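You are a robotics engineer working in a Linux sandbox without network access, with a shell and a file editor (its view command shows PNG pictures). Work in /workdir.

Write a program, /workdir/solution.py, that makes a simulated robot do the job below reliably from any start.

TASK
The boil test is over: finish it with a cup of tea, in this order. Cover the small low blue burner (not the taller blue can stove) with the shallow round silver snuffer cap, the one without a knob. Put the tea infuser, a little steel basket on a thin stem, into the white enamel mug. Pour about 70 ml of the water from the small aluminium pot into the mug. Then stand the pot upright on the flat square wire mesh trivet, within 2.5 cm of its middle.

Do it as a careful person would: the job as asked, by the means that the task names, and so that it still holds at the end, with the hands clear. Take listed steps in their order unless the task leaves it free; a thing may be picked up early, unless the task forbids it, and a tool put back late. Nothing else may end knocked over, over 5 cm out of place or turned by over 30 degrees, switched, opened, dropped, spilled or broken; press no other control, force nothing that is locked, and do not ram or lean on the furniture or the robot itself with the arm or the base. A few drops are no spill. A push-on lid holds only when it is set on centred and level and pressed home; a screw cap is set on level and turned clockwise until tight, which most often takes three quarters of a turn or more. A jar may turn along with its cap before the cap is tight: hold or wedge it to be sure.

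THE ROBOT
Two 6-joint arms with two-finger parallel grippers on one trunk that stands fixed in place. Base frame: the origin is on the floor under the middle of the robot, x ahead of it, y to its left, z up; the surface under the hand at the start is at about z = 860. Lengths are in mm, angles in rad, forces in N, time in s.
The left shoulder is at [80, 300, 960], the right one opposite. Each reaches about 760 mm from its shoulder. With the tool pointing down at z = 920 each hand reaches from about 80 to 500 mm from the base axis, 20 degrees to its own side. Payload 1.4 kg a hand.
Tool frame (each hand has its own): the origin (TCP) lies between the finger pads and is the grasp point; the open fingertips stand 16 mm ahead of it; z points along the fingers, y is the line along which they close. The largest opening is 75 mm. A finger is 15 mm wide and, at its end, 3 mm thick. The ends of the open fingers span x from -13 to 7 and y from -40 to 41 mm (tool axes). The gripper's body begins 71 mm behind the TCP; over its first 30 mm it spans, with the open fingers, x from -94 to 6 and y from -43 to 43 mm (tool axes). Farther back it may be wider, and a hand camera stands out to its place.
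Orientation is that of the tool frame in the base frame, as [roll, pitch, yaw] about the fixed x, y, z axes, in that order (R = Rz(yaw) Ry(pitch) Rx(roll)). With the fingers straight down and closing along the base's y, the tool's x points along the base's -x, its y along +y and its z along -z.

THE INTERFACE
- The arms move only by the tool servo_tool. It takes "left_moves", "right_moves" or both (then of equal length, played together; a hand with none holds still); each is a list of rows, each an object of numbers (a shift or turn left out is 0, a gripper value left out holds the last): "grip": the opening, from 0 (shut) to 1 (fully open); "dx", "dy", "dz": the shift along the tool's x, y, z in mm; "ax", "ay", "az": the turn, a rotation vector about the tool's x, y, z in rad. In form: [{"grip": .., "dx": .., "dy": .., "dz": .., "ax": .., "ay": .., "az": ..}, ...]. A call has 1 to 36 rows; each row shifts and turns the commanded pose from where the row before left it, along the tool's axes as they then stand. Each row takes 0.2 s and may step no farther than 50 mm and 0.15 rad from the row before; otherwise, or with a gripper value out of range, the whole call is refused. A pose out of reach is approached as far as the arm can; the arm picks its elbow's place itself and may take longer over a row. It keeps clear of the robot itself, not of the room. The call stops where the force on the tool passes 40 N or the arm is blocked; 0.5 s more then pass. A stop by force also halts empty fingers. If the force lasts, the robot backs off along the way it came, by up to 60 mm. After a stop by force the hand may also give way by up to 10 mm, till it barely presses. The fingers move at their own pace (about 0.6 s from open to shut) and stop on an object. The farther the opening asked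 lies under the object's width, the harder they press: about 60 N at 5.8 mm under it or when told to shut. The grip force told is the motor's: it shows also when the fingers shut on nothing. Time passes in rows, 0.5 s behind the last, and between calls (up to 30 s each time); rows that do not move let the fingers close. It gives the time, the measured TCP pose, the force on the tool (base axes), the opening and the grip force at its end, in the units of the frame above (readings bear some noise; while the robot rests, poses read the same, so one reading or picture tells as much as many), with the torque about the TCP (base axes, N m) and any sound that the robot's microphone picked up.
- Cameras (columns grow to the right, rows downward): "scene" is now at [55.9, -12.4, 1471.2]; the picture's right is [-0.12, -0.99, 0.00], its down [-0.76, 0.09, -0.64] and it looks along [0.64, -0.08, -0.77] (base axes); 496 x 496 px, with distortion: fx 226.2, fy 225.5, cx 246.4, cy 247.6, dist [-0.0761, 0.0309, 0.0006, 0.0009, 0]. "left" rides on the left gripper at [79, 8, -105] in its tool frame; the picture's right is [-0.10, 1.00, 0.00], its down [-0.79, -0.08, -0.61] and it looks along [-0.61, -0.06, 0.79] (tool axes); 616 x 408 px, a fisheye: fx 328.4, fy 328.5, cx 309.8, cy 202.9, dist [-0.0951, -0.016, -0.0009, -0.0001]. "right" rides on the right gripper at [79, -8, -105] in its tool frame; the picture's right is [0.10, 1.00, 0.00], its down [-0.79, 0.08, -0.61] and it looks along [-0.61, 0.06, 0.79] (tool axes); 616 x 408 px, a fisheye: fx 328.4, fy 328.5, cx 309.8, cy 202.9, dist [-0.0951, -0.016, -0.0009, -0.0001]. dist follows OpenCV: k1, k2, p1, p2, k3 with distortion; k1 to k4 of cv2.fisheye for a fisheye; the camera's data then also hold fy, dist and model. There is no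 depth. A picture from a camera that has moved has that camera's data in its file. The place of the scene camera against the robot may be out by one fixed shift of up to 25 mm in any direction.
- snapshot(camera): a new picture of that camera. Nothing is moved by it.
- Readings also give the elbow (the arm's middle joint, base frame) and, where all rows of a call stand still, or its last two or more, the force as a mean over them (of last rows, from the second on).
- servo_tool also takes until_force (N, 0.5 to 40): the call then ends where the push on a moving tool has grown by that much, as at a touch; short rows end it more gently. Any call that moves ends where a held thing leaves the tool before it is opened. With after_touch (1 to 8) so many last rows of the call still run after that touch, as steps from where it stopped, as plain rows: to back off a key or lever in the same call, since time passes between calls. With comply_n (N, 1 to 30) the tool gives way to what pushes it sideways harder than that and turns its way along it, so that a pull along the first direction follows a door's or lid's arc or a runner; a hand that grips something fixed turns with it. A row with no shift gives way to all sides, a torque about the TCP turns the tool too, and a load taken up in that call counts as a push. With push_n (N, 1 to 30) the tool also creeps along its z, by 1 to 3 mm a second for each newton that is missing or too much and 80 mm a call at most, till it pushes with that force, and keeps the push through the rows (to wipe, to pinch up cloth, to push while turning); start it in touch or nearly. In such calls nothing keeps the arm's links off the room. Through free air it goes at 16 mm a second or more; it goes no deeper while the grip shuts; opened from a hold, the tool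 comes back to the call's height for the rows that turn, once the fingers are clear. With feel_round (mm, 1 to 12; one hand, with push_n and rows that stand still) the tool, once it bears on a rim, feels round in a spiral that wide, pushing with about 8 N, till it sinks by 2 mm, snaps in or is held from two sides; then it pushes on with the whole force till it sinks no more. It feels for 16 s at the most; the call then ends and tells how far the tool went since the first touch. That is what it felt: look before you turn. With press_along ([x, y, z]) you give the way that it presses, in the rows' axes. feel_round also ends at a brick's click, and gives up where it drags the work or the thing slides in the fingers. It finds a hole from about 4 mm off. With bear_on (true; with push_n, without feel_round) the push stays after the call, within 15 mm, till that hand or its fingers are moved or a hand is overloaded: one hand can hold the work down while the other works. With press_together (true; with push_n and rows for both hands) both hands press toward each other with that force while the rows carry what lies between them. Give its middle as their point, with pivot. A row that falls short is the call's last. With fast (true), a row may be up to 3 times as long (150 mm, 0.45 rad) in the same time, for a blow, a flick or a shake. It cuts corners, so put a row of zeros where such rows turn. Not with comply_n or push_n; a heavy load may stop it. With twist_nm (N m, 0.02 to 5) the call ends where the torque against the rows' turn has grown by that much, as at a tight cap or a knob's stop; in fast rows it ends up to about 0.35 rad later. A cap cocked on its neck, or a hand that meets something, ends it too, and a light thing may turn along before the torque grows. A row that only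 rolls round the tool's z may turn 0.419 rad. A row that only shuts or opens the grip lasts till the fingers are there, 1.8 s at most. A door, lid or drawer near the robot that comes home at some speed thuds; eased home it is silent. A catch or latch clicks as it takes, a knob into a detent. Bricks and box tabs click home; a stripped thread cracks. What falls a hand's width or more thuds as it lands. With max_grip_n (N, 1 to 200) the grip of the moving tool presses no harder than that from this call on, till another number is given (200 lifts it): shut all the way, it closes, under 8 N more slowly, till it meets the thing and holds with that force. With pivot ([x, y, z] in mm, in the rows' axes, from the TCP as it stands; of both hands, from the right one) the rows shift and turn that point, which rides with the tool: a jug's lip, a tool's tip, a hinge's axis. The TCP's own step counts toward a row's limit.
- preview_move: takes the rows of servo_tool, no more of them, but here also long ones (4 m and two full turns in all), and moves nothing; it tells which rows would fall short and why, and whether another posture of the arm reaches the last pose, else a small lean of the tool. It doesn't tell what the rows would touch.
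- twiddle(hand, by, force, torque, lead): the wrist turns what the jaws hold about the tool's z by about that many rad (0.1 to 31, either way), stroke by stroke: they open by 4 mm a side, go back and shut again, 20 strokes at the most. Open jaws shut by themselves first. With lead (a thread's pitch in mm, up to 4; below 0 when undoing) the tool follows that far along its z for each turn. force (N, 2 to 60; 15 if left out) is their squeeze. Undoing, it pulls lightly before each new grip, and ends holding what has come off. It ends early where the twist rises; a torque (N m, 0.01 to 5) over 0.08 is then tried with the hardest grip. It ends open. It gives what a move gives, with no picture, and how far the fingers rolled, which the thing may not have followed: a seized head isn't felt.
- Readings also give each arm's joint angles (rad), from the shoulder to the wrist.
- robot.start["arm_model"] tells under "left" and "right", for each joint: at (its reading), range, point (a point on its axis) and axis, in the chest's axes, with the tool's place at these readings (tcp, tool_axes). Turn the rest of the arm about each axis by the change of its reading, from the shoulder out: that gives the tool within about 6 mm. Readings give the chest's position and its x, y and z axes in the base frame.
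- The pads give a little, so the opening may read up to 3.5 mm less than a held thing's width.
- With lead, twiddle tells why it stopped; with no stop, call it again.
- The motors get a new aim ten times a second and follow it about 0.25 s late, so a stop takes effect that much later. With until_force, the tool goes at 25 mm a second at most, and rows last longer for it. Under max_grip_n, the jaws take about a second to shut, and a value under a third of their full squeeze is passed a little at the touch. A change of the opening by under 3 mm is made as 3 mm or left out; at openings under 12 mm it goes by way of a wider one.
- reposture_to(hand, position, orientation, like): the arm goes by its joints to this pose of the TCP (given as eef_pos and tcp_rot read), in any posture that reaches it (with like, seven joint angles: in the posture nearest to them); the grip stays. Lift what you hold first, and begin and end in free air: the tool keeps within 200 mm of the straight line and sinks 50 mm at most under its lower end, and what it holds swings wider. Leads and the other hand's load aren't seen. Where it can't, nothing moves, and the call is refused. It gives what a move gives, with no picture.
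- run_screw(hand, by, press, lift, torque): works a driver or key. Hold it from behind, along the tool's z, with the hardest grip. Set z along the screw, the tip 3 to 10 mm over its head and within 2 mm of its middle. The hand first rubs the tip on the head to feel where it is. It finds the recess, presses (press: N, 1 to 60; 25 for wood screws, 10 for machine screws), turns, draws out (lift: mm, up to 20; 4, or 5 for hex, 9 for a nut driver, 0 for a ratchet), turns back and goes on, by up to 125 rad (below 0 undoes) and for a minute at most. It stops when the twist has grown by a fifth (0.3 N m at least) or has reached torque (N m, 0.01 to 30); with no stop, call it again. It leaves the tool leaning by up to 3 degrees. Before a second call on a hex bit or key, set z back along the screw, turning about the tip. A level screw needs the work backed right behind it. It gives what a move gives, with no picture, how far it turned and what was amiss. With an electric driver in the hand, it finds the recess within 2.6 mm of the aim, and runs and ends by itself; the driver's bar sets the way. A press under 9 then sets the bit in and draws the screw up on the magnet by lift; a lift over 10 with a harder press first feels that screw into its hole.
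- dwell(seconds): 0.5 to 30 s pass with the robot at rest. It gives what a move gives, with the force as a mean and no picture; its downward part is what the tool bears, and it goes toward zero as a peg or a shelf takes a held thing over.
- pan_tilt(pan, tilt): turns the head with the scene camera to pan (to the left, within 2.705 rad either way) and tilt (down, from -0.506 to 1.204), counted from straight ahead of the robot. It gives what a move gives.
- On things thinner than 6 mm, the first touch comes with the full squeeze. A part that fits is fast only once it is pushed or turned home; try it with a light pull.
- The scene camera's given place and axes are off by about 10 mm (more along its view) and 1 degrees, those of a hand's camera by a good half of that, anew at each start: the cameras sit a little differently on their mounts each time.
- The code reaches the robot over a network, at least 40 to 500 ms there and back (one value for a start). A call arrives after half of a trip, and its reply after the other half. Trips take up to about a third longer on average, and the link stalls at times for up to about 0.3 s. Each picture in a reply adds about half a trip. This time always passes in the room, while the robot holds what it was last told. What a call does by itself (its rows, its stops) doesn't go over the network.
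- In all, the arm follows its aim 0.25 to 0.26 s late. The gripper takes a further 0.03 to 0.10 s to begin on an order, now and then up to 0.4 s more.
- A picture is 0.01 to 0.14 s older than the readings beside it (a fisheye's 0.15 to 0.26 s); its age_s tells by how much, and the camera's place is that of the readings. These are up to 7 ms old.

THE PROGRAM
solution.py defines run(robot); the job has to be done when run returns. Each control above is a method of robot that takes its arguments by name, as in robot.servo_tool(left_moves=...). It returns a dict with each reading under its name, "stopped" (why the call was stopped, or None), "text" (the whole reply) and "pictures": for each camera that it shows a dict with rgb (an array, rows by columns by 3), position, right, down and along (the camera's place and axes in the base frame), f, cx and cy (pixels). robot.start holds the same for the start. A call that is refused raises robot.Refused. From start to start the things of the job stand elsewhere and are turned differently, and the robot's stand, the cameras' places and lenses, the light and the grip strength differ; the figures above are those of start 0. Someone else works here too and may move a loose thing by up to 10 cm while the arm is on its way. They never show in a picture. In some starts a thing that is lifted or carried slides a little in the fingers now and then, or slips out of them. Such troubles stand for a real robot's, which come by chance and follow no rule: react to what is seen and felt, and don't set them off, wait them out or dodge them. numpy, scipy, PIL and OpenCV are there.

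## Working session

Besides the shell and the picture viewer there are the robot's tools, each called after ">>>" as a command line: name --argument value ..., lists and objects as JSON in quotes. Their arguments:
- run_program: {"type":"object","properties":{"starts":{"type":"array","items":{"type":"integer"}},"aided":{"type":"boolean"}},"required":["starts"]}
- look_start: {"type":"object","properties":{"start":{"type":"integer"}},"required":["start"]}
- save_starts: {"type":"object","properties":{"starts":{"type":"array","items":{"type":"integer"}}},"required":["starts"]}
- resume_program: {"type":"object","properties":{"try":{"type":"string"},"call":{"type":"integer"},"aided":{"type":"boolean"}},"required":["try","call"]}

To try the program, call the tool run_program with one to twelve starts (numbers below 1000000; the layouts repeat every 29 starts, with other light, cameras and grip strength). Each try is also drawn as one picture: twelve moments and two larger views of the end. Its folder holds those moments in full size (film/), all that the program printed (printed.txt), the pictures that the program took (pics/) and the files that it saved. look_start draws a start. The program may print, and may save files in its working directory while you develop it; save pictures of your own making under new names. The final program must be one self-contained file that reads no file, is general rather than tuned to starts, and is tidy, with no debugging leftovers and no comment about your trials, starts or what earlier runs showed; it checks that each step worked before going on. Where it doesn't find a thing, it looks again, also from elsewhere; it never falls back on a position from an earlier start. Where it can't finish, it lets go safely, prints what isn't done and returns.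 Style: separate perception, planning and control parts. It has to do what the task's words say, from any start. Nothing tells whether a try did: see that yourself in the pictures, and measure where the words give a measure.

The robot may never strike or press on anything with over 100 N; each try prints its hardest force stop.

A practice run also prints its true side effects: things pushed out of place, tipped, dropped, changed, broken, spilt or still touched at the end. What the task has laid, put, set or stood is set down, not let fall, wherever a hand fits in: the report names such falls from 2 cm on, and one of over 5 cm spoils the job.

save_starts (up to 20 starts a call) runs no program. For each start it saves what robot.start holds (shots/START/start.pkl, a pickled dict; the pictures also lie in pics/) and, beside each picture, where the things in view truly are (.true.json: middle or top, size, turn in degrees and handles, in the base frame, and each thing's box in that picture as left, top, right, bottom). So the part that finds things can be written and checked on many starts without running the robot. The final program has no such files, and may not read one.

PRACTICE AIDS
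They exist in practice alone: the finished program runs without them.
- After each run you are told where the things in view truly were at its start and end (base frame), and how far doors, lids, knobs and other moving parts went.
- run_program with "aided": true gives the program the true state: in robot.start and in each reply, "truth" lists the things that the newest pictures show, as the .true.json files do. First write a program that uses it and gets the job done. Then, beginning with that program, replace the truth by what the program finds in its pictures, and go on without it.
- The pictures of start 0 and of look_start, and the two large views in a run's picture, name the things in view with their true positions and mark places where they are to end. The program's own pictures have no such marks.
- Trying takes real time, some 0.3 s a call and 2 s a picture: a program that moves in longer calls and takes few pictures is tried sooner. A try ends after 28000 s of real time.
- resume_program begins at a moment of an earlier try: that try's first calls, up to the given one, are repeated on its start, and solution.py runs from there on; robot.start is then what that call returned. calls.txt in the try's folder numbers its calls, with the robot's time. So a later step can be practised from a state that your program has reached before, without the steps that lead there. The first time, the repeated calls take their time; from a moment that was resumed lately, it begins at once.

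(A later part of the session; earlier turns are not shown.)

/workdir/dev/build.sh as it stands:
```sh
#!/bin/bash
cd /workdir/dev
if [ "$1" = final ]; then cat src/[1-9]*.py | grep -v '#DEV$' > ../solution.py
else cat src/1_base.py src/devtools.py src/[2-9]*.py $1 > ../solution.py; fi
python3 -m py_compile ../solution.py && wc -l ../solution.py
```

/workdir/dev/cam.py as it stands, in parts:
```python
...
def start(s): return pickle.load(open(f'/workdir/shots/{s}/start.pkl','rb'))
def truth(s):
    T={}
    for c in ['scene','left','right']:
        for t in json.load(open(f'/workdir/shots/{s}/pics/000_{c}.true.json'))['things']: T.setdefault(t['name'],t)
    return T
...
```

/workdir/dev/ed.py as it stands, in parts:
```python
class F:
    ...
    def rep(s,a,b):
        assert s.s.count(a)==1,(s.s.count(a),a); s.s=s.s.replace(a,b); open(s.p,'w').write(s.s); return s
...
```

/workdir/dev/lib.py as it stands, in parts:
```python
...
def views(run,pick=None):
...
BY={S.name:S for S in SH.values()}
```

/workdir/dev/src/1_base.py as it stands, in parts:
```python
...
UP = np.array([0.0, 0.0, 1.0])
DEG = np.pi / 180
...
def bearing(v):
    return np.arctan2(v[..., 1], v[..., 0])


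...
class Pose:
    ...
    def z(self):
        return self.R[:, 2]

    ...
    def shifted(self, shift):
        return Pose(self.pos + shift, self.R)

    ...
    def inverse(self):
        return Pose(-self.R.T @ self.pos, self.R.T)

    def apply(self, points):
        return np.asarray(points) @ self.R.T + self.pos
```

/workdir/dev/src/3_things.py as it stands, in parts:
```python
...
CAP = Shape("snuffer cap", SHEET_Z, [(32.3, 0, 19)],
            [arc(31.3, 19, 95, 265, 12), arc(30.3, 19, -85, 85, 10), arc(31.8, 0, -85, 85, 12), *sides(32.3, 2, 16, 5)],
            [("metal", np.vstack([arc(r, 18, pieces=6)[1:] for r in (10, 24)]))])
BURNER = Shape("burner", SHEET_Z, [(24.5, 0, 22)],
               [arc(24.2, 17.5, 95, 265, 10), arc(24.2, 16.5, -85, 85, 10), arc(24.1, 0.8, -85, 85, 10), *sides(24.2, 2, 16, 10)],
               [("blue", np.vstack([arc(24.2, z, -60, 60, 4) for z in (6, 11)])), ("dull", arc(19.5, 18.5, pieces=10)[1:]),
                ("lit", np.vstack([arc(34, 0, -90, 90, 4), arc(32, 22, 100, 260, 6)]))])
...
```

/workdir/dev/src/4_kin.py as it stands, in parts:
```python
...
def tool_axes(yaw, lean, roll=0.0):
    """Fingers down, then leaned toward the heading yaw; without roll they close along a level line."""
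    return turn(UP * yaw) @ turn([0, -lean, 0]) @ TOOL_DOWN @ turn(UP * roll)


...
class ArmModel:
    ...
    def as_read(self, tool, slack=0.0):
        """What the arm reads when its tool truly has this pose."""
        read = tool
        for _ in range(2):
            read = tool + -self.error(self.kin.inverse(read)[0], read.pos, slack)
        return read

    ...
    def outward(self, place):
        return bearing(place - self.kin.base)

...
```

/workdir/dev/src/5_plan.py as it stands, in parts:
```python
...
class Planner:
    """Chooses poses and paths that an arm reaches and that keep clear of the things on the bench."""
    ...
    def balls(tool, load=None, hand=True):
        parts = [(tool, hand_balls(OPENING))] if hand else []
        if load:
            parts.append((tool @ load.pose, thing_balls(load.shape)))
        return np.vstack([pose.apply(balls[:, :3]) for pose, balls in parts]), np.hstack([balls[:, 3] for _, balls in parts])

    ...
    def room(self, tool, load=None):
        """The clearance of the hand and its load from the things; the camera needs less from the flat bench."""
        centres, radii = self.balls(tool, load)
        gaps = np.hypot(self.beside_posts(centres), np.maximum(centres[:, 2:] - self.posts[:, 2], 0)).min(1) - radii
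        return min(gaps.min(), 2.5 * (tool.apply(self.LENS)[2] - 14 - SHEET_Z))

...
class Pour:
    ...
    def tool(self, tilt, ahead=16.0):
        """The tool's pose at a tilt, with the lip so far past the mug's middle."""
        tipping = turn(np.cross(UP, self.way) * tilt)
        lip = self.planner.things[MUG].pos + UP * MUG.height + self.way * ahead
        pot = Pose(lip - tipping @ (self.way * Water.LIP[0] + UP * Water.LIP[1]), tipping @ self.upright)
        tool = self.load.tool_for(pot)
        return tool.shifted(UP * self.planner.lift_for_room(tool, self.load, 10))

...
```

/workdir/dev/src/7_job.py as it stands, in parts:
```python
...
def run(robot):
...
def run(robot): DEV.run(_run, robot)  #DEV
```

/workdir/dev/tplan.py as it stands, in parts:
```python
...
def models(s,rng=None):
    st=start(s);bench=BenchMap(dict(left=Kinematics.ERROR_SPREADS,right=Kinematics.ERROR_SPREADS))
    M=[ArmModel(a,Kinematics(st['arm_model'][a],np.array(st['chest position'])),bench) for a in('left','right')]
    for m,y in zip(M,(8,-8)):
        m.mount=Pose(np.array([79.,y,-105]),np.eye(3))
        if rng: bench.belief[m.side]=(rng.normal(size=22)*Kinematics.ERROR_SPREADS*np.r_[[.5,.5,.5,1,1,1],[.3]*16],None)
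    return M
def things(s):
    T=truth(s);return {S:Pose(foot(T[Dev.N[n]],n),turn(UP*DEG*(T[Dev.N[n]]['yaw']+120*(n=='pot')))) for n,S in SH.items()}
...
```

```bash
cd /workdir/dev; cat src/7_job.py | tail -c +29001; cat src/3_things.py
```

```text
# ======================================================================================
# Perception: the things of the job
# ======================================================================================

def ramp(value, zero, one):
    return np.clip((value - zero) / (one - zero), 0, 1)


def thin_dips(image):
    return cv2.morphologyEx(image, cv2.MORPH_BLACKHAT, np.ones((7, 7), np.uint8))


class Cues:
    """Colour classes and edge directions of a picture; the bench's wood is the reference for light and colour."""

    WOOD = np.array([1.26, 0.91, 0.83], np.float32)

    def __init__(self, photo):
        self.rgb = (photo.rgb.astype(np.float32) + 4) / (photo.wood + 4) * self.WOOD
        r, g, b = np.moveaxis(blur(self.rgb, 0.7) + 0.05, -1, 0)
        light, redness = (r + g + b) / 3 - 0.05, np.log(r / g)
        grey = ramp(redness, 0.24, 0.12) * ramp(np.abs(np.log(b / g)), 0.35, 0.2)
        blue = ramp(np.log(b / np.maximum(r, g)), 0.15, 0.4)
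        white = grey * ramp(light, 0.85, 1.15)
        self.classes = dict(
            blue=blue, grey=grey, dark=ramp(light, 0.8, 0.5), lit=ramp(light, 0.45, 0.75),
            metal=grey * ramp(light, 0.4, 0.7), dull=ramp(light, 1.1, 0.8) * (1 - blue),
            line=ramp(np.log(blur(r, 3) / r), 0.02, 0.15) * ramp(np.log(b / g), -0.03, 0.06),
            wire=np.tanh((thin_dips(redness) + thin_dips(np.log(r)) * ramp(blur(white, 5), 0.5, 0.8)) / 0.15))
        self.fields = {}

    def edges(self, sigma):
        """The colour gradient's doubled angle as a vector, with its square as the third channel."""
        if sigma not in self.fields:
            gy, gx = np.gradient(np.log(blur(self.rgb, sigma) + 0.15), axis=(0, 1))
            gx, gy = (sigma * (2 * g - g.mean(-1, keepdims=True)) for g in (gx, gy))
            self.fields[sigma] = np.stack([gx * gx - gy * gy, 2 * gx * gy, gx * gx + gy * gy], -1).mean(-2)
        return self.fields[sigma]


@lru_cache(maxsize=10)
def recent_cues(photo):
    return Cues(photo)


def arc(radius, height, first=-180, last=180, pieces=24):
    """Points (radius, angle, height) round a thing's axis; angle 0 faces the camera, 90 degrees is its outline."""
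    return np.column_stack(np.broadcast_arrays(radius, np.linspace(first, last, pieces + 1) * DEG, height))


def sides(radii, low, high, pieces=4):
    heights = np.linspace(low, high, pieces + 1)
    return [np.column_stack(np.broadcast_arrays(radii, angle * DEG, heights)) for angle in (-90, 90)]


def loop(radius, reach, low, high):
    """The middle line (radius, height) of a handle."""
    angles = np.linspace(12, 168, 11) * DEG
    return np.column_stack([radius + reach * np.sin(angles), (low + high + (high - low) * np.cos(angles)) / 2]).tolist()


def facing(points, view, feet, axes):
    """Where such points lie for each supposed foot and axis of the thing; seen from below, a rim's outline is its near side."""
    axes = np.broadcast_to(axes, feet.shape)
    eye_height = ((view.pose.pos - feet) * axes).sum(-1, keepdims=True)
    toward = view.pose.pos - feet - axes * eye_height
    distance = np.linalg.norm(toward, axis=-1, keepdims=True) + 1e-6
    radius, angle, height = points.T
    angle = angle - np.sin(angle) * np.arcsin(np.minimum(radius / distance, 0.8))
    near = radius * np.cos(angle)
    local = np.stack(np.broadcast_arrays(np.where(height > eye_height, abs(near), near), radius * np.sin(angle), height), -1)
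    return feet[:, None] + local @ np.stack([toward / distance, np.cross(axes, toward / distance), axes], 1)


def edges_along(view, lines, sigma, power=1.0):
    """For each piece of the lines: how well an edge of the view runs along it, and whether it is in sight."""
    pixels = view.project(lines)
    middle = (pixels[:, 1:] + pixels[:, :-1]) / 2
    dx, dy = np.moveaxis(unit(np.diff(pixels, axis=1) + 1e-9), -1, 0)
    c, s, energy = np.moveaxis(sample(view.cues.edges(sigma), middle), -1, 0)
    return (c * (dy * dy - dx * dx) - 2 * s * dx * dy) / (energy + 0.012 ** 2) ** power, sample(view.clear, middle)


@dataclass(frozen=True, eq=False)
class Shape:
    """A round thing. Its pose is that of its foot, with z along its axis and x toward its handle."""

    name: str
    floor: float    # the height of what it stands on at first
    body: list      # cylinders (radius, from height, to height)
    lines: list     # the edges that it shows
    colours: list   # colour classes, each with the points that have it
    handle: list = ()  # its handle's middle line (radius, height)

    @property
    def radius(self):
        return self.body[0][0]

    @property
    def height(self):
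        return self.body[-1][2]

    def outlines(self, view, pose):
        for radius, low, high in self.body:
            rings = facing(np.vstack([arc(radius, low), arc(radius, high)]), view, pose.pos[None], pose.z)
            yield cv2.convexHull(view.project(rings[0]).astype(np.float32))[:, 0]

    def in_sight(self, view, pose):
        return self.edge_fit(view, pose.pos[None], pose.z)[1][0]

    def colour_fit(self, view, feet, axes):
        fit = 1.0
        for name, points in self.colours:
            pixels = view.project(facing(points, view, feet, axes))
            seen = sample(view.clear, pixels)
            share = ((sample(view.cues.classes[name], pixels) * seen).sum(1) + 0.3) / (seen.sum(1) + 0.6)
            fit = fit * (0.1 + 0.9 * share)
        return fit ** 0.5

    def edge_fit(self, view, feet, axes, sigma=1.0, power=1.0):
        parts = [edges_along(view, facing(line, view, feet, axes), sigma, power) for line in self.lines]
        along, seen = (np.hstack(part) for part in zip(*parts))
        return (along * seen).mean(1) / np.maximum(seen.mean(1), 0.75), seen.mean(1)

    def fit(self, views, feet, axes=UP):
        """The fit of each supposed foot and axis, over the views that show it."""
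        axes = np.broadcast_to(axes, feet.shape)
        corners = np.vstack([*sides(self.radius, 0, self.height, 1), [0, 0, self.height / 2]])
        total, weight = np.zeros(len(feet)), np.zeros(len(feet))
        for view in views:
            sight = sample(view.clear, view.project(facing(corners, view, feet, axes))).mean(1) > 0.55
            if not sight.any():
                continue
            colour = np.zeros(len(feet))
            colour[sight] = self.colour_fit(view, feet[sight], axes[sight])
            sigmas = view.edge_width(feet)
            for sigma in np.unique(sigmas[colour > 0.35]):
                some = (colour > 0.35) & (sigmas == sigma)
                total[some] += colour[some] * self.edge_fit(view, feet[some], axes[some], float(sigma))[0]
            weight += sight
        return total / np.maximum(weight, np.sqrt(len(views)))

    def find(self, views, centre, reach):
        """The fit and pose of the best standing place within reach of a centre."""
        span = np.arange(-reach, reach + 1, 3.5)
        feet = centre + lattice(span, span, [0])
        feet = feet[on_bench(feet)]
        foot, fit = climb(lambda f: self.fit(views, f), feet[self.fit(views, feet).argmax()], [2, 2, 0], 3)
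        return fit, Pose(foot, np.eye(3))

    def pinpoint(self, view, pose, hinge=None):
        """The fit and pose that one close view gives near a supposed pose.

        A thing in the hand can't have moved along the hinge, the line between the pads, but may have tipped about it.
        """
        middle = pose.apply(UP * self.height / 2)
        ray = unit(middle - view.pose.pos)
        side = unit(np.cross(ray, pose.z)) if hinge is None else hinge
        basis = np.array([side, np.cross(side, ray), ray])
        spacing = np.array([1, 1, 3, 0 if hinge is None else 3 * DEG])
        counts = (10, 10, 2, 0) if hinge is None else (2, 16, 5, 9)

        def placed(steps):
            axes = Rotation.from_rotvec(steps[:, 3:] * side).apply(pose.z)
            return middle + steps[:, :3] @ basis - axes * self.height / 2, axes

        def score(steps, sigma=0.8):
            surprise = np.linalg.norm(steps / [12, 12, 12, 12 * DEG], axis=1) ** 2
            trust = 1 - 0.15 * surprise / (1 + surprise) - 0.05 * (steps[:, 3] != 0)
            return self.edge_fit(view, *placed(steps), sigma, 0.65)[0] * trust

        grid = lattice(*(np.arange(-n, n + 1) for n in counts)) * spacing
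        starts = [np.zeros(4), *grid[score(grid, 1.5).argsort()[-6:]]]
        best, _ = max((climb(score, start, spacing / 2, 3) for start in starts), key=lambda one: one[1])
        feet, axes = placed(best[None])
        fit = self.edge_fit(view, feet, axes, 1.5)[0] * (self.colour_fit(view, feet, axes) if hinge is None else 0.85)
        return fit[0], Pose(feet[0], turn(best[3] * side) @ pose.R)

    def with_handle(self, views, pose):
        """The pose turned to where the views show the handle, or to where they can't see it."""
        bearings = np.arange(-180, 180, 3) * DEG
        radius, height = np.transpose(self.handle)
        lines = pose.pos + heading(bearings)[:, None] * radius[:, None] + height[:, None] * UP
        evidence = np.zeros(len(bearings))
        for view in views:
            along, seen = edges_along(view, lines, float(view.edge_width(pose.pos)))
            beside = edges_along(view.without(*self.outlines(view, pose), margin=1), lines, 1.0)[1]
            in_front = heading(bearings) @ (view.pose.pos - pose.pos) > 1.5 * self.radius
            evidence += ((along - 0.15) * np.where(in_front[:, None], seen, beside)).mean(1)
        self.__dict__['ev'] = evidence  #DEV
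        return Pose(pose.pos, turn(UP * bearings[gaussian_filter1d(evidence, 1.5, mode="wrap").argmax()]))


class Mesh:
    """The trivet, a flat square of crossed wires."""

    name, floor, radius, height = "trivet", BENCH_Z, 40.0, 2.0
    body = handle = ()
    WIRES = np.linspace(-38, 38, 7)
    CELL = 1.5

    def outlines(self, view, pose):
        return []

    def in_sight(self, view, pose):
        return sample(view.clear, view.project(pose.apply(lattice(self.WIRES, self.WIRES, [1])))).mean()

    def pattern(self, yaw):
        span = np.arange(-60, 61, self.CELL)
        local = (level_grid(span, span, 0) @ turn(UP * yaw))[..., :2]
        off_wire = np.abs(local[..., None] - self.WIRES).min((-1, -2))
        wires = (np.exp(-(off_wire / 1.5) ** 2) * (np.abs(local).max(-1) < 40)).astype(np.float32)
        return wires - blur(wires, 4)

    def find(self, views, centre, reach):
        span = np.arange(-reach - 60, reach + 61, self.CELL)
        grid = level_grid(centre[0] + span, centre[1] + span, BENCH_Z + 1)
        total, weight = np.zeros((2, len(span), len(span)), np.float32)
        for view in views:
            pixels = view.project(grid)
            seen = sample(view.clear, pixels) * on_bench(grid) * (300 / np.linalg.norm(grid - view.pose.pos, axis=-1)) ** 4
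            total += sample(view.cues.classes["wire"], pixels) * seen
            weight += seen
        wires, seen = total / (weight + 1e-6), (weight > 1e-3).astype(np.float32)
        wires = (wires - blur(wires, 4) / (blur(seen, 4) + 1e-6)) * seen
        spread = np.sqrt(cv2.boxFilter(wires ** 2 + 0.03 ** 2, -1, (65, 65), normalize=False))[40:-40, 40:-40]
        found = []
        for yaw in np.arange(0, 90, 2.5) * DEG:
            pattern = self.pattern(yaw)
            shown = cv2.matchTemplate(seen + 0.1, pattern ** 2, cv2.TM_CCORR)
            fits = cv2.matchTemplate(wires, pattern, cv2.TM_CCORR) / spread / np.sqrt(shown)
            _, fit, _, (j, i) = cv2.minMaxLoc(fits)
            found.append((fit, Pose(grid[i + 40, j + 40] - UP, turn(UP * yaw))))
        return max(found, key=lambda one: one[0])


CAP = Shape("snuffer cap", SHEET_Z, [(32.3, 0, 19)],
            [arc(31.3, 19, 95, 265, 12), arc(30.3, 19, -85, 85, 10), arc(31.8, 0, -85, 85, 12), *sides(32.3, 2, 16, 5)],
            [("metal", np.vstack([arc(r, 18, pieces=6)[1:] for r in (10, 24)]))])
BURNER = Shape("burner", SHEET_Z, [(24.5, 0, 22)],
               [arc(24.2, 17.5, 95, 265, 10), arc(24.2, 16.5, -85, 85, 10), arc(24.1, 0.8, -85, 85, 10), *sides(24.2, 2, 16, 10)],
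               [("blue", np.vstack([arc(24.2, z, -60, 60, 4) for z in (6, 11)])), ("dull", arc(19.5, 18.5, pieces=10)[1:]),
                ("lit", np.vstack([arc(34, 0, -90, 90, 4), arc(32, 22, 100, 260, 6)]))])
POT = Shape("pot", SHEET_Z, [(34, 0, 20), (33, 20, 58.7)],
            [arc(32.6, 58.5, 95, 265, 12), arc(31.3, 58.2, -90, 90, 10), arc(31, 54.7, -80, 80, 6),
             arc(33.3, 0.3, -85, 85, 14), *sides(np.linspace(33.9, 30.7, 8), 5, 50, 7)],
            [("metal", arc(32, 58, pieces=12)[1:]), ("grey", arc(29, 52, 120, 240, 6)), ("dull", arc(29, 50, 120, 240, 6))],
            loop(31.5, 18, 16, 43.5))
MUG = Shape("mug", BENCH_Z, [(43, 0, 80)],
            [arc(43, 78.5), arc(39.5, 78.5), arc(39.5, 1.5, -85, 85, 12), *sides(40.6, 8, 72, 6)],
            [("grey", arc(33, 78.5, 60, 300, 8)), ("line", arc(41.4, 78.5, pieces=16)[1:])],
            loop(41, 32, 24, 78))
STEM = Shape("infuser's stem", BENCH_Z, [(2, 32, 83), (5, 83, 105)],
             [*sides(4.8, 85, 103, 4), arc(3.8, 104.8, 120, 240, 2), arc(4.4, 83.2, -60, 60, 2), *sides(1.8, 50, 80, 4)],
             [("dark", sides(0, 88, 101, 3)[0]), ("grey", sides(0, 88, 101, 3)[0]), ("lit", np.vstack(sides(11, 60, 100, 3)))])
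INFUSER = Shape("infuser", BENCH_Z, [(14.5, 0, 32), *STEM.body],
                [arc(14.5, 31.5, pieces=12), arc(13.8, 0.5, -80, 80, 5), *sides(14, 3, 28, 3), *STEM.lines],
                [("metal", arc(9, 33, -130, 130, 6)), *STEM.colours])
TRIVET = Mesh()


class Water:
    """The water in the pot, whose bore narrows from the floor to the neck."""

    FLOOR, LIP = 1.5, np.array([31.5, 58.3])
    HEAD = 7.0  # how high the water stands over the lip in a brisk pour

    @staticmethod
    def bore(height):
        return np.interp(height, [5, 52], [33.0, 29.8])

    @classmethod
    def below(cls, level, tilt=0.0):
        """The volume under a surface that stands this high over the pot's foot."""
        heights = np.arange(cls.FLOOR + 0.025, cls.LIP[1], 0.05)
        bore = cls.bore(heights)
        dry = np.clip((heights * np.cos(tilt) - level) / (bore * np.sin(tilt) + 1e-9), -1, 1)
        return (bore ** 2 * (np.arccos(dry) - dry * np.sqrt(1 - dry ** 2))).sum() * 0.05 / 1000

    @classmethod
    def kept(cls, tilt, head):
        """The most that the pot holds at a tilt."""
        return cls.below(cls.LIP @ [-np.sin(tilt), np.cos(tilt)] + head, tilt)

    @classmethod
    def tilt_keeping(cls, volume, head=HEAD):
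        ends = 0, 95 * DEG
        volume = np.clip(volume, cls.kept(ends[1], head), cls.kept(ends[0], head))
        return brentq(lambda tilt: cls.kept(tilt, head) - volume, *ends)

    @classmethod
    def measure(cls, view, pose):
        """How clearly the water's edge shows on the pot's far wall, and the volume that its height gives."""
        heights = np.arange(cls.FLOOR, 54, 0.25)
        wall = np.vstack([facing(arc(cls.bore(h), h, 110, 250, 40), view, pose.pos[None], UP) for h in heights])
        rays = view.pose.pos - wall
        at_rim = wall + rays * (cls.LIP[1] - heights)[:, None, None] / rays[..., 2:]
        pixels = view.project(wall)
        seen = sample(view.clear, pixels) * (apart(at_rim, pose.pos) < cls.LIP[0] - 3.5)
        light = sample(np.log(view.cues.rgb.mean(-1)), pixels)
        both = seen[:-8] * seen[8:]
        step = (np.tanh((light[:-8] - light[8:]) / 0.15) * both).sum(1) / (both.sum(1) + 5)
        view.prof = heights[4:-4], step  #DEV
        return step.max(), cls.below(heights[4 + step.argmax()])


class World:
    """Where the things were last seen."""

    FAINT, SEEN, SURE = 0.22, 0.3, 0.45

    def __init__(self):
        self.at, self.joined, self.doubtful = {}, {}, set()

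    def join(self, inner, outer):
        """From now on the inner thing goes wherever the outer one is seen."""
        self.joined[inner] = outer

    def loose(self):
        return [shape for shape in self.at if shape not in self.joined]

    def move(self, shape, pose):
        for inner, outer in self.joined.items():
            if outer is shape:
                self.at[inner] = self.at[inner].shifted((pose.pos - self.at[shape].pos) * [1, 1, 0])
        self.at[shape] = pose

    def in_sight(self, shape, view):
        return shape.in_sight(self.unhidden(view, shape), self.at[shape])

    def unhidden(self, view, shape):
        """The view without what stands in front of the thing."""
        def distance(one):
            return np.linalg.norm(self.at[one].apply(UP * one.height) - view.pose.pos)

        nearer = [other for other in self.at if distance(other) < distance(shape)]
        return view.without(*(outline for other in nearer for outline in other.outlines(view, self.at[other])), margin=1)

    def search(self, shape, views):
        """Looks for the thing all over the bench."""
        fit, pose = shape.find(views, np.array([560, 0, shape.floor]), 460)
        print(f"  search {shape.name} {fit:.2f}", pose.pos)  #DEV
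        if fit > self.FAINT:
            self.move(shape, shape.with_handle(views, pose) if shape.handle else pose)
        return fit > self.FAINT

    def track(self, shape, view, sight=0.6):
        """Looks for the thing at its place, and round about if it should show there but doesn't; tells if it shows."""
        last = self.at[shape]
        centre = last.pos
        view = self.unhidden(view, shape)
        if shape.in_sight(view, last) < sight:
            return False
        fit, pose = shape.find([view], centre, 14)
        note = f"{fit:.2f}"  #DEV
        if fit < self.SURE:
            other_fit, other = shape.find([view], centre, 126)
            note += f" sight {shape.in_sight(view, last):.1f} wide {other_fit:.2f}"  #DEV
            if other_fit > max(self.SURE, 1.6 * fit) and shape.in_sight(view, other) > sight + 0.1:
                fit, pose = other_fit, other
        DEV.tracks.append(f"{shape.name[:3]} {note} {(pose.pos - centre)[:2].round().astype(int)}")  #DEV
        shift, ray = pose.pos - centre, unit(view.pose.pos - centre)
        moved = np.linalg.norm(np.cross(shift, ray)) > 10 or np.linalg.norm(shift) > 25
        from_above = ray[2] > 0.45 and apart(view.pose.pos, centre) < 300
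        if fit < self.SEEN or moved:
            self.doubtful.add(shape)
        if fit > self.SEEN and (moved and fit > self.SURE or from_above):
            self.move(shape, Pose(pose.pos, pose.R if shape is TRIVET else last.R))
        return fit > self.SEEN
```

```bash
cd /workdir/dev; cat ed.py tplan.py x5.py; cat sm.py
```

```text
class F:
    def __init__(s,n):
        import glob; s.p=glob.glob(f'/workdir/dev/src/{n}*')[0]; s.s=open(s.p).read()
    def rep(s,a,b):
        assert s.s.count(a)==1,(s.s.count(a),a); s.s=s.s.replace(a,b); open(s.p,'w').write(s.s); return s
    def cut(s,a,b,new):
        i=s.s.index(a);j=s.s.index(b,i+1) if b else len(s.s); s.s=s.s[:i]+new+s.s[j:]; open(s.p,'w').write(s.s); return s
from lib import *
def models(s,rng=None):
    st=start(s);bench=BenchMap(dict(left=Kinematics.ERROR_SPREADS,right=Kinematics.ERROR_SPREADS))
    M=[ArmModel(a,Kinematics(st['arm_model'][a],np.array(st['chest position'])),bench) for a in('left','right')]
    for m,y in zip(M,(8,-8)):
        m.mount=Pose(np.array([79.,y,-105]),np.eye(3))
        if rng: bench.belief[m.side]=(rng.normal(size=22)*Kinematics.ERROR_SPREADS*np.r_[[.5,.5,.5,1,1,1],[.3]*16],None)
    return M
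def things(s):
    T=truth(s);return {S:Pose(foot(T[Dev.N[n]],n),turn(UP*DEG*(T[Dev.N[n]]['yaw']+120*(n=='pot')))) for n,S in SH.items()}
def desc(r):
    if not r:return 'NONE'
    p,t=r;return f"{p.model.side[0]} l{np.arccos(-t.z[2])/DEG:.0f} s{wrap(bearing(t.z)-p.model.outward(t.pos))/DEG:.0f} {DEV.plan}"
if __name__=='__main__':
  for s in range(int(sys.argv[1]),29,2):
    M=models(s);W=things(s);out=[];t0=time.time()
    P=lambda:[Planner(m,W) for m in M]
    out.append(desc(choose_grasp(P(),CAP,lambda p,l,r:p.over(l,W[BURNER].pos+8*UP,r))));W[CAP]=W[BURNER].shifted(8*UP);t1=time.time()
    out.append(desc(choose_grasp(P(),INFUSER,lambda p,l,r:p.over(l,W[MUG].pos+[-14,0,4],r))));W[INFUSER]=W[MUG].shifted([-14,0,4]);t2=time.time()
    J=Job.__new__(Job);J.at=W
    out.append(desc(choose_grasp(P(),POT,J.can_serve(75*DEG))))
    print(s,' | '.join(out).replace(', ',','),np.diff([t0,t1,t2,time.time()]).round())
def _run(robot):
    J=DEV.J=DEV.restore(robot,STATE);H=J.hands;arm=H.arm
    plan=next(H.planner.pours(arm.load,81.2*DEG));print(bearing(plan.way)/DEG)
    plan=Pour(Planner(arm.model,{**J.at,MUG:J.at[MUG].shifted([-9.84,-6.43,.43])},[POT]),arm.load,plan.upright,plan.way)
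    S=stroke();print([round((plan.tool(t*DEG,a)@arm.load.pose).apply(plan.upright.T@(plan.way*31.5+UP*58.3))[2]-940) for t,a in S])
    arm.play([arm.aim(plan.tool(t*DEG,a)) for t,a in S],fast=True);H.check_load();H.level()
    H.carry(H.over(J.trivet_top()));H.lower(J.trivet_top());H.release(862)
    DEV.tag='after'
    for k in(-1,1): H.travel(H.planner.viewpoint(J.at[MUG].pos+k*plan.way*70,110));H.arm.look()
def stroke(): return [(t,np.interp(t,[37.5,47],[16,A])) for t in np.linspace(37.5,81.2,16)[1:]]+[(69,A+5),(56,A+22),(44,44)]+[(36,38)]*6
import sys,glob,re
def big(t,k=5):
    x=[round(float(u)) for u in t.strip('[]').split()];return str(x).replace(' ','') if max(map(abs,x))>=k else ''
for d in sorted(glob.glob(f'/workdir/runs/{sys.argv[1]}*')):
    L=open(d+'/log.txt').read();print('##',d.split('/')[-1],'search',*re.findall(r'search .*? (\d\.\d\d)',L),'unlocated',len(re.findall(r' v\d+ \w+ False',L)),'mount',*re.findall(r'mount \w+ (\S+)',L))
    o=[]
    for l in L.split('\n'):
        l=re.sub(r' +',' ',l).replace('[ ','[').replace(' ]',']').replace('.0,',',').replace('.0]',']')
        if m:=re.search(r'v(\d+) (ready) (\S+) (\[.*?\])',l): o.append(f'r{m[3][1:]}'+big(m[4]))
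        elif m:=re.search(r'confirm (\S+) (\[.*?\])',l): o.append(f'c{m[1][1:]}'+big(m[2]))
        elif m:=re.search(r'v(\d+) load (\S+) gap (\S+) \[(.*?)\]',l):
            
            if big(m[4]) or float(m[2])<.4: o.append(f'v{m[1]}L{m[2][1:]}'+big(m[4]))
        elif m:=re.match(r' (shut \S+|down) (\[.*?\])',l):
            x=[float(t) for t in m[2][1:-1].split()]
            if big(m[2]): o.append(m[1]+big(m[2]))
        elif re.match(r'pick|shift|pour|SETBACK|Not done| STOP| SOUND| POURED|\w*Error',l): o.append(l.strip()[:9 if 'POURED' in l else 110].replace('lean ','l').replace('swing ','s'))
        elif l.startswith(" water"): o.append(re.sub(r" v\d+ \w+ True.*| handle.*","",l).replace(" water ","w"))
        elif l.startswith(' END'): o.append(re.sub(r' (sight|infuser|trivet).*','',l.strip()))
        elif l.startswith('==') and o: print(' ',' '.join(o).replace(', ',',').replace('pick ','').replace('snuffer ',''));o=[]
    print(' ',' '.join(o).replace(', ',',').replace('pick ','').replace('snuffer ',''))
```

```bash
cd /workdir/dev; python3 - <<'E'
from ed import F
F(5).rep('''        forth = [(tilt, np.interp(tilt / DEG, [55, 77], [16, 20])) for tilt in tilts]
        back = [(max(last - by * DEG, 0), ahead) for by, ahead in [(12, 25), (25, 40), (37, 44)] + [(45, 38)] * 6]
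''','''        forth = [(tilt, np.interp(tilt - first, [0, 10 * DEG], [16, 4])) for tilt in tilts]
        back = [(max(last - by * DEG, 0), ahead) for by, ahead in [(12, 9), (25, 26), (37, 44)] + [(45, 38)] * 6]
''')
E
./build.sh; cat lib.py | head -40; cat > t7.py <<'E'
from tplan import *
for s in range(29):
    W=things(s)
    print(s,*[f"{S.name[:3]}({W[S].pos[0]:.0f},{W[S].pos[1]:.0f})" for S in W])
E
python3 t7.py
```

```text
1856 ../solution.py
import glob,os,sys,json,pickle,time
os.environ['OMP_NUM_THREADS']='1';os.environ['OPENBLAS_NUM_THREADS']='1'
for _f in ['/workdir/dev/src/1_base.py','/workdir/dev/src/devtools.py']+sorted(glob.glob('/workdir/dev/src/[2-9]*.py')):
    exec(compile(open(_f).read(),_f,'exec'))
from cam import save,grid,start,truth
def views(run,pick=None):
    out=[];B=BenchMap({})
    for i,d in enumerate(pickle.load(open(sorted(glob.glob(f'/workdir/runs/{run}'))[0]+'/views.pkl','rb'))):
        if pick and not pick(i,d) and d['camera'] in B.wood: continue
        v=View.__new__(View);v.__dict__.update(d);v.i=i
        v.photo=Photo(cv2.imdecode(d['rgb'],1));v.clear=np.unpackbits(d['clear']).reshape(v.rgb.shape[:2]).astype(np.float32)
        for k in('pose','read','mount','tool','held'):
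            if d.get(k):setattr(v,k,Pose(*d[k]))
        B.balance(v)
        if not pick or pick(i,d): out.append(v)
    return out
def show(v,s=1):
    im=v.rgb.astype(np.uint8)
    im=im[::-1,::-1] if v.fisheye else cv2.resize(im[140:340,100:400],(616,408),interpolation=cv2.INTER_CUBIC)
    im=cv2.resize(im,None,fx=s,fy=s,interpolation=cv2.INTER_AREA)
    cv2.putText(im,f'{v.i} {v.tag}',(4,14),0,.5,(0,255,0));return im
def crop(v,P,mm,size=300,lines=(),label=None,gamma=1):
    u=v.project(np.asarray(P,float));half=mm*v.focal[0]/np.linalg.norm(P-v.pose.pos);sg=-1 if v.fisheye else 1
    t=np.linspace(-half,half,size)*sg;g=(np.stack(np.meshgrid(t,t),-1)+u).astype(np.float32)
    im=cv2.remap((255*(v.rgb/255)**gamma).astype(np.uint8),g,None,cv2.INTER_CUBIC)
    for l in lines:
        for p in ((v.project(np.asarray(l,float)).reshape(-1,2)-u)*sg/half+1)*(size-1)/2: cv2.circle(im,(int(p[0]*8),int(p[1]*8)),7,(0,255,0),-1,cv2.LINE_AA,3)
    cv2.putText(im,label or f'{getattr(v,"i","")}',(4,14),0,.45,(255,255,0));return im
SH=dict(cap=CAP,burner=BURNER,pot=POT,mug=MUG,infuser=INFUSER,trivet=TRIVET)
def foot(t,n):
    c=np.array([*t['centre'][:2],SH[n].floor if n in SH else 860.])
    if n=='mug':c-=16*heading(t['yaw']*DEG)
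    if n=='pot':c-=5*heading((t['yaw']+90)*DEG)
    return c
def over(v,S,p,size=300,mm=None,label=None,gamma=.8):
    return crop(v,p.apply(UP*S.height/2),mm or max(S.radius*1.45,S.height*.62),size,[facing(l,v,p.pos[None],p.z) for l in S.lines],label,gamma)
BY={S.name:S for S in SH.values()}
0 snu(626,78) bur(604,-21) pot(653,-146) mug(501,-334) inf(535,124) tri(495,-70)
1 snu(622,147) bur(626,8) pot(762,-48) mug(563,-257) inf(540,152) tri(495,30)
2 snu(693,229) bur(656,140) pot(659,-12) mug(528,-179) inf(499,216) tri(495,80)
3 snu(668,132) bur(600,-40) pot(716,-98) mug(435,-192) inf(423,55) tri(495,-20)
4 snu(626,174) bur(628,45) pot(719,-61) mug(445,-145) inf(382,184) tri(495,30)
5 snu(625,105) bur(646,13) pot(671,-96) mug(399,-275) inf(358,122) tri(495,-20)
6 snu(648,71) bur(629,-50) pot(618,-145) mug(387,-278) inf(418,114) tri(495,-70)
7 snu(655,129) bur(599,-30) pot(708,-103) mug(491,-186) inf(364,151) tri(495,-20)
8 snu(644,91) bur(610,-7) pot(759,-98) mug(437,-228) inf(493,218) tri(495,-20)
9 snu(638,127) bur(631,14) pot(763,-80) mug(390,-213) inf(496,120) tri(495,-20)
10 snu(625,161) bur(647,68) pot(620,-23) mug(511,-220) inf(558,241) tri(495,30)
11 snu(683,219) bur(700,145) pot(736,55) mug(556,-39) inf(426,180) tri(545,130)
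12 snu(718,174) bur(677,38) pot(683,-67) mug(514,-239) inf(605,0) tri(545,30)
13 snu(627,94) bur(650,-5) pot(650,-107) mug(539,-296) inf(467,88) tri(495,-20)
14 snu(605,100) bur(606,-8) pot(678,-88) mug(374,-206) inf(482,40) tri(495,-20)
15 snu(611,130) bur(608,26) pot(680,-89) mug(433,-183) inf(439,204) tri(495,-20)
16 snu(649,166) bur(615,61) pot(708,-57) mug(382,-203) inf(549,176) tri(495,30)
17 snu(632,180) bur(619,71) pot(732,7) mug(451,-180) inf(484,238) tri(495,80)
18 snu(722,185) bur(673,79) pot(666,-28) mug(544,-243) inf(602,106) tri(545,30)
19 snu(624,100) bur(621,-18) pot(718,-110) mug(448,-298) inf(514,172) tri(495,-20)
20 snu(710,168) bur(696,71) pot(697,-42) mug(564,-198) inf(473,160) tri(545,30)
21 snu(608,112) bur(647,26) pot(713,-108) mug(476,-270) inf(441,216) tri(495,-20)
22 snu(654,182) bur(642,92) pot(667,-59) mug(418,-93) inf(481,157) tri(495,30)
23 snu(607,115) bur(650,-5) pot(653,-103) mug(462,-249) inf(418,184) tri(495,-20)
24 snu(699,121) bur(654,29) pot(634,-89) mug(448,-106) inf(533,168) tri(495,-20)
25 snu(680,168) bur(687,82) pot(699,-59) mug(542,-263) inf(485,232) tri(545,30)
26 snu(723,130) bur(632,7) pot(650,-96) mug(496,-261) inf(379,132) tri(495,-20)
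27 snu(617,129) bur(650,45) pot(664,-48) mug(397,-210) inf(375,66) tri(495,30)
28 snu(632,8) bur(610,-105) pot(729,-146) mug(460,-264) inf(446,8) tri(495,-70)
```

```bash
cd /workdir/dev; ls ../runs/028_start20; grep -v settle ../runs/028_start20/log.txt | cut -c1-170 | head -40; cat > t7.py <<'E'
from tplan import *
M=models(20);k=M[0].kin
print(k.range/DEG,k.offset,k.upper,k.fore,k.link,k.wrist,k.base,k.kink/DEG)
W=things(20)
P=Planner(M[0],W,[CAP,BURNER])
for pad,h in [([-1,0,7],14.5),([-2,0,11],14),([0,0,12],17),([0,0,13],18)]:
  for lean in (44,46,48,50,52,54,56):
    o=[]
    for f in (W[CAP].pos,W[BURNER].pos+8*UP):
        ax=tool_axes(M[0].outward(f),lean*DEG);t=Pose(f+UP*h-ax@pad,ax)
        c,r=P.balls(t)
        o+=[round(k.inverse(t)[1],1),round(k.inverse(t.shifted(28*UP))[1],1),round(P.room(t),1),round(t.apply(P.LENS)[2]-861.5),'|']
    print(pad,h,lean,*o)
E
python3 t7.py
```

```text
calls.txt
film
film.png
lag.pkl
log.txt
pics
printed.txt
solution.py
states.pkl
views.pkl
== find the things 0 0
mount left 0.97 [  83.48    8.73 -107.39]
mount right 0.96 [ 75.47  -2.9  -97.52]
 v1 left True 525 686 [-2.  20.6 -3.9 -1.6 -5.3 -2.7] 24
 v2 left True 884 1200 [ 0.6 -0.7 -6.9  0.4  0.4 -0. ] 4
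 v3 left True 655 1221 [-2.5  2.6 -1.   0.4 -0.2  0.1] 8
 v4 left True 1416 2258 [ 2.4  2.   2.   0.1 -0.2 -0.2] 10
 v5 left True 1248 2085 [-0.9  1.5 -0.7  0.  -0.  -0.1] 3
 v6 right True 1642 2536 [25.4 -0.   1.5 -0.9 -1.9 -1.4] 14
 v7 right True 1644 2399 [-1.9  3.2  4.6 -0.  -0.9 -0.2] 14
 v8 right True 1058 1713 [ 1.   4.7 -0.9  0.2  1.4  0.3] 16
 v9 right True 1498 2516 [ 0.3  0.1  0.  -0.   0.  -0.1] 0
 v10 right True 1201 1768 [ 0.4  0.7 -0.1  0.1  0.   0. ] 0
belief left [ 2.    0.6  -2.28 -4.18 -0.27 -3.08  0.02  0.04  0.47  0.15 -0.07  0.03  0.04 -0.06  0.   -0.06 -0.01 -0.25  0.32]
belief right [-1.21 -0.49 -0.07 -1.07  2.92  1.76  0.04  0.03  0.09  0.05 -0.04 -0.02  0.01 -0.02  0.02 -0.02 -0.69 -0.33  0.21]
  search mug 0.62 [ 570.5 -216.5  860. ]
  search pot 0.73 [711.5 -65.5 861.5]
  search burner 0.82 [713.5  48.  861.5]
  search snuffer cap 0.65 [730.5 146.  861.5]
  search infuser 0.69 [492.5 144.5 860. ]
  search trivet 0.76 [560.5  11.  860. ]
== cover the burner 42 70.5
 v11 right True 1156 1627 [ 0.6 -0.3 -0.6 -0.1  0.1 -0.1] 1
  v11 pot 0.79 [1 0] | bur 0.86 [2 1] | snu 0.63 [-3 -3] | inf 0.68 [0 1]
shift snuffer cap [680. 160. 860.]
pick snuffer cap c46 left lean 54 swing 0 (13, 14, 36)
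  v12 ready 0.72 [ 1.79 -1.41 -0.95] vs truth [ 22.3 -23.4  -0.9] tilt 0.0/0
  shut 62.9 [ 0.84  0.75 -1.77] lag [-1.2  -1.34 -6.31] vs truth [ 21.3 -24.4  -0.9] tilt 0.0/0
  v13 load 0.64 gap 62.9 [-1.8 -0.2  1.1  0.   0. ] vs truth [ 23.3 -24.6   0.6] tilt 0.3/0
  v14 load 0.64 gap 62.9 [-1.4  0.4  0.6 -0.  -0.8] vs truth [ 23.  -21.   -0.4] tilt 2.5/3
  down [2.55 0.04 1.66] lag [ -7.28   0.48 -13.41]
 v15 left True 616 1253 [-3.   1.4 -0.3 -0.1 -0.1 -0. ] 8
  v15 pot 0.67 [ 1 -4] | bur 0.84 [ 2 -4] | snu 0.62 [2 0]
shift snuffer cap [620. 160. 860.]
pick snuffer cap c79 left lean 46 swing 0 (24, 24, 8)
  v16 ready 0.70 [-4.52 -0.19  0.02] vs truth [ 21.9 -22.2  -1.5] tilt 0.0/0
  shut 63.2 [0.47 0.29 1.92] lag [-0.22  0.4  -6.98] vs truth [ 21.9 -22.2  -1.5] tilt 0.0/0
  v17 load 0.47 gap 63.2 [ 0.3 -0.  -1.6  0.   0. ] vs truth [ 21.7 -21.3   0.1] tilt 1.2/1
  v18 load 0.55 gap 63.2 [-0.2 -0.7  0.8  0.   0. ] vs truth [ 21.2 -19.5  -0.5] tilt 0.4/1
  down [1.3  0.01 0.17] lag [-4.32 -0.82 -7.53]
[[-148.  173.]
 [ -88.  118.]
 [   2.  175.]
 [ -88.   88.]
 [   2.  178.]
 [-118.  118.]] 20.000249998437518 263.9908710542847 252.24771554961603 73.9745828798773 [ -44.01    0.02 -166.3 ] [ 59.8 300.1 960. ] 13.759111676122892
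[-1, 0, 7] 14.5 44 -1.4 -8.8 63.7 39 | -15.7 -23.3 35.5 47 |
[-1, 0, 7] 14.5 46 6.7 -0.5 51.9 35 | -7.5 -15.0 36.5 43 |
[-1, 0, 7] 14.5 48 14.7 7.7 40.0 30 | 0.5 -6.8 36.4 38 |
[-1, 0, 7] 14.5 50 22.6 15.7 28.0 25 | 8.4 1.3 36.3 33 |
[-1, 0, 7] 14.5 52 30.3 23.6 16.0 20 | 16.1 9.2 36.0 28 |
[-1, 0, 7] 14.5 54 37.8 31.4 4.0 16 | 23.7 17.0 24.0 24 |
[-1, 0, 7] 14.5 56 45.0 38.9 -8.0 11 | 31.0 24.6 12.0 19 |
[-2, 0, 11] 14 44 1.6 -6.0 67.9 41 | -12.7 -20.5 38.1 49 |
[-2, 0, 11] 14 46 9.8 2.5 55.8 36 | -4.4 -12.0 38.3 44 |
[-2, 0, 11] 14 48 18.0 10.8 43.6 31 | 3.7 -3.7 38.3 39 |
[-2, 0, 11] 14 50 25.9 18.9 31.3 27 | 11.7 4.5 38.2 35 |
[-2, 0, 11] 14 52 33.7 27.0 19.0 22 | 19.6 12.5 38.2 30 |
[-2, 0, 11] 14 54 41.3 34.8 6.6 17 | 27.2 20.4 26.6 25 |
[-2, 0, 11] 14 56 48.7 42.4 -5.7 12 | 34.6 28.1 14.3 20 |
[0, 0, 12] 17 44 -0.4 -8.2 70.9 46 | -14.8 -22.7 38.2 54 |
[0, 0, 12] 17 46 7.9 0.3 68.6 41 | -6.4 -14.2 38.2 49 |
[0, 0, 12] 17 48 16.2 8.7 56.4 37 | 1.9 -5.8 38.2 45 |
[0, 0, 12] 17 50 24.2 17.0 44.2 32 | 10.0 2.5 38.2 40 |
[0, 0, 12] 17 52 32.1 25.1 31.9 27 | 17.9 10.7 38.2 35 |
[0, 0, 12] 17 54 39.9 33.1 19.6 22 | 25.7 18.6 38.2 30 |
[0, 0, 12] 17 56 47.3 40.8 7.3 17 | 33.2 26.4 27.3 25 |
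[0, 0, 13] 18 44 -0.2 -8.1 70.7 48 | -14.5 -22.6 38.8 56 |
[0, 0, 13] 18 46 8.2 0.5 68.8 43 | -6.1 -14.0 38.8 51 |
[0, 0, 13] 18 48 16.5 8.9 60.6 38 | 2.2 -5.6 38.8 46 |
[0, 0, 13] 18 50 24.6 17.3 48.3 33 | 10.3 2.8 38.8 41 |
[0, 0, 13] 18 52 32.5 25.4 36.0 28 | 18.3 10.9 38.8 36 |
[0, 0, 13] 18 54 40.3 33.4 23.6 23 | 26.1 19.0 38.8 31 |
[0, 0, 13] 18 56 47.8 41.2 11.2 18 | 33.7 26.8 31.2 26 |
```

```bash
cd /workdir/dev; grep -n "16, 4\]" src/5_plan.py; cat > t7.py <<'E'
from tplan import *
def restore(run,call=None):
    S=pickle.load(open(glob.glob(f'/workdir/runs/{run}')[0]+'/states.pkl','rb'));d=S[call or max(S)]
    s=int(run.split('start')[1]);M=models(s%29)
    M[0].bench.belief={k:(np.array(b),None) for k,b in d['belief'].items()}
    return M,{BY[k]:Pose(np.array(p[0]),np.array(p[1])) for k,p in d['at'].items()}
if __name__=='__main__':
  M,W=restore('028_start20',112);k=M[0].kin
  print({S.name:p.pos for S,p in W.items()})
  P=Planner(M[0],W,[CAP,BURNER])
  for pad,h in [([-2,0,11],14),([0,0,13],18)]:
   for lean in (48,50,52,54,56,58):
    o=[]
    for f in (W[CAP].pos,W[BURNER].pos+8*UP):
        ax=tool_axes(M[0].outward(f),lean*DEG);t=Pose(f+UP*h-ax@pad,ax)
        o+=[round(k.inverse(t)[1],1),round(k.inverse(M[0].as_read(t))[1],1),round(k.inverse(M[0].as_read(t.shifted(28*UP)))[1],1),round(P.room(t),1),round(t.apply(P.LENS)[2]-861.5),'|']
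    print(pad,h,lean,*o,(k.inverse(M[0].as_read(t))[0]/DEG).round())
E
python3 t7.py
```

```text
260:        forth = [(tilt, np.interp(tilt - first, [0, 10 * DEG], [16, 4])) for tilt in tilts]
{'mug': array([ 570.5, -216.5,  860. ]), 'pot': array([712.5, -65.5, 861.5]), 'burner': array([716.5,  45. , 861.5]), 'snuffer cap': array([618.23, 156.5 , 894.02]), 'infuser': array([493. , 145.5, 860. ]), 'trivet': array([560.5,  11. , 860. ])}
[-2, 0, 11] 14 48 91.9 96.1 85.3 26.8 64 | -23.8 -24.2 -31.2 35.4 39 | [19. 77. 14. 46. 90.  4.]
[-2, 0, 11] 14 50 100.2 104.7 94.1 26.5 59 | -15.8 -16.2 -23.0 35.4 35 | [19. 77. 14. 44. 90.  4.]
[-2, 0, 11] 14 52 108.5 113.2 102.8 23.5 54 | -8.1 -8.4 -15.0 35.3 30 | [19. 78. 14. 41. 90.  4.]
[-2, 0, 11] 14 54 116.6 121.5 111.3 20.6 49 | -0.5 -0.8 -7.2 26.6 25 | [19. 78. 14. 39. 90.  4.]
[-2, 0, 11] 14 56 124.5 129.6 119.7 17.9 44 | 6.9 7.8 0.5 14.3 20 | [19. 69. 34. 26. 90.  4.]
[-2, 0, 11] 14 58 132.3 137.5 127.9 15.3 39 | 14.0 15.6 9.2 1.9 15 | [19. 66. 42. 19. 90.  4.]
[0, 0, 13] 18 48 89.6 93.7 82.6 26.9 71 | -25.3 -25.6 -32.9 36.0 46 | [19. 76. 14. 47. 90.  3.]
[0, 0, 13] 18 50 98.1 102.5 91.5 27.3 66 | -17.2 -17.5 -24.6 36.0 41 | [19. 77. 14. 44. 90.  4.]
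[0, 0, 13] 18 52 106.5 111.1 100.3 25.6 61 | -9.2 -9.6 -16.5 36.0 36 | [19. 77. 14. 42. 90.  4.]
[0, 0, 13] 18 54 114.8 119.6 109.0 22.4 56 | -1.5 -1.8 -8.5 36.0 31 | [19. 78. 14. 40. 90.  4.]
[0, 0, 13] 18 56 122.9 127.9 117.5 19.3 51 | 6.0 6.9 -0.7 31.2 26 | [19. 69. 32. 28. 90.  4.]
[0, 0, 13] 18 58 130.8 136.0 125.9 16.4 46 | 13.4 14.9 8.1 18.8 22 | [19. 65. 41. 20. 90.  4.]
```

```bash
cd /workdir/dev; cat > t8.py <<'E'
from t7 import *
M,W=restore('028_start20',60);k=M[0].kin
for v in views('028_start20',lambda i,d:i in(12,13,14,16,17,18)):
    rd=v.read@v.mount.inverse()
    print(v.i,'read',rd.pos,round(np.arccos(-rd.z[2])/DEG,1),round(bearing(rd.z)/DEG,1),'est',v.tool.pos,round(np.arccos(-v.tool.z[2])/DEG,1),round(bearing(v.tool.z)/DEG,1),v.truth['cap']['centre'],(k.inverse(rd)[0]/DEG).round(),round(k.inverse(rd)[1]))
st=start(20);print(st['chest position'],st['chest axes']);print(st['arm_model']['left']['point'][:2],st['left_eef_pos'],st['left_elbow'])
E
python3 t8.py; head -c 1500 ../runs/028_start20/printed.txt
```

```text
12 read [673.5 178.5 898.6] 49.2 -10.9 est [687.99 155.38 913.71] 54.2 -13.2 [710.0, 168.0, 871.0] [11. 50. 62. 18. 90.  3.] 46
13 read [709.6 170.7 885.5] 48.8 -10.4 est [721.69 147.06 899.6 ] 53.7 -12.8 [709.0, 169.0, 885.0] [11. 65. 38. 28. 91.  3.] 12
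14 read [655.  181.8 910.6] 50.6 -10.3 est [669.67 159.51 926.33] 55.6 -12.7 [659.0, 178.0, 914.0] [11. 44. 72. 13. 91.  3.] 66
16 read [634.5 191.  896.7] 41.5 -9.8 est [650.35 167.96 909.02] 46.4 -12.5 [659.0, 182.0, 871.0] [11. 46. 67. 26. 91.  4.] 54
17 read [658.  184.1 877.9] 40.2 -9.9 est [674.06 161.57 890.37] 45.3 -12.6 [656.0, 182.0, 880.0] [11. 55. 54. 31. 91.  4.] 31
18 read [597.5 181.4 902.6] 42.3 -44.1 est [615.28 160.2  914.08] 46.6 -43.8 [597.0, 176.0, 904.0] [  7.  42.  72.  31.  66. -22.] 65
[-0.2, 0.1, 960.0] [[1.0, 0.0, 0.0], [0.0, 1.0, 0.0], [0.0, 0.0, 1.0]]
[[60.0, 300.0, -40.9], [80.0, 299.9, 0.0]] [395.9, 297.6, 891.1] [198.0, 298.9, 1195.9]
```

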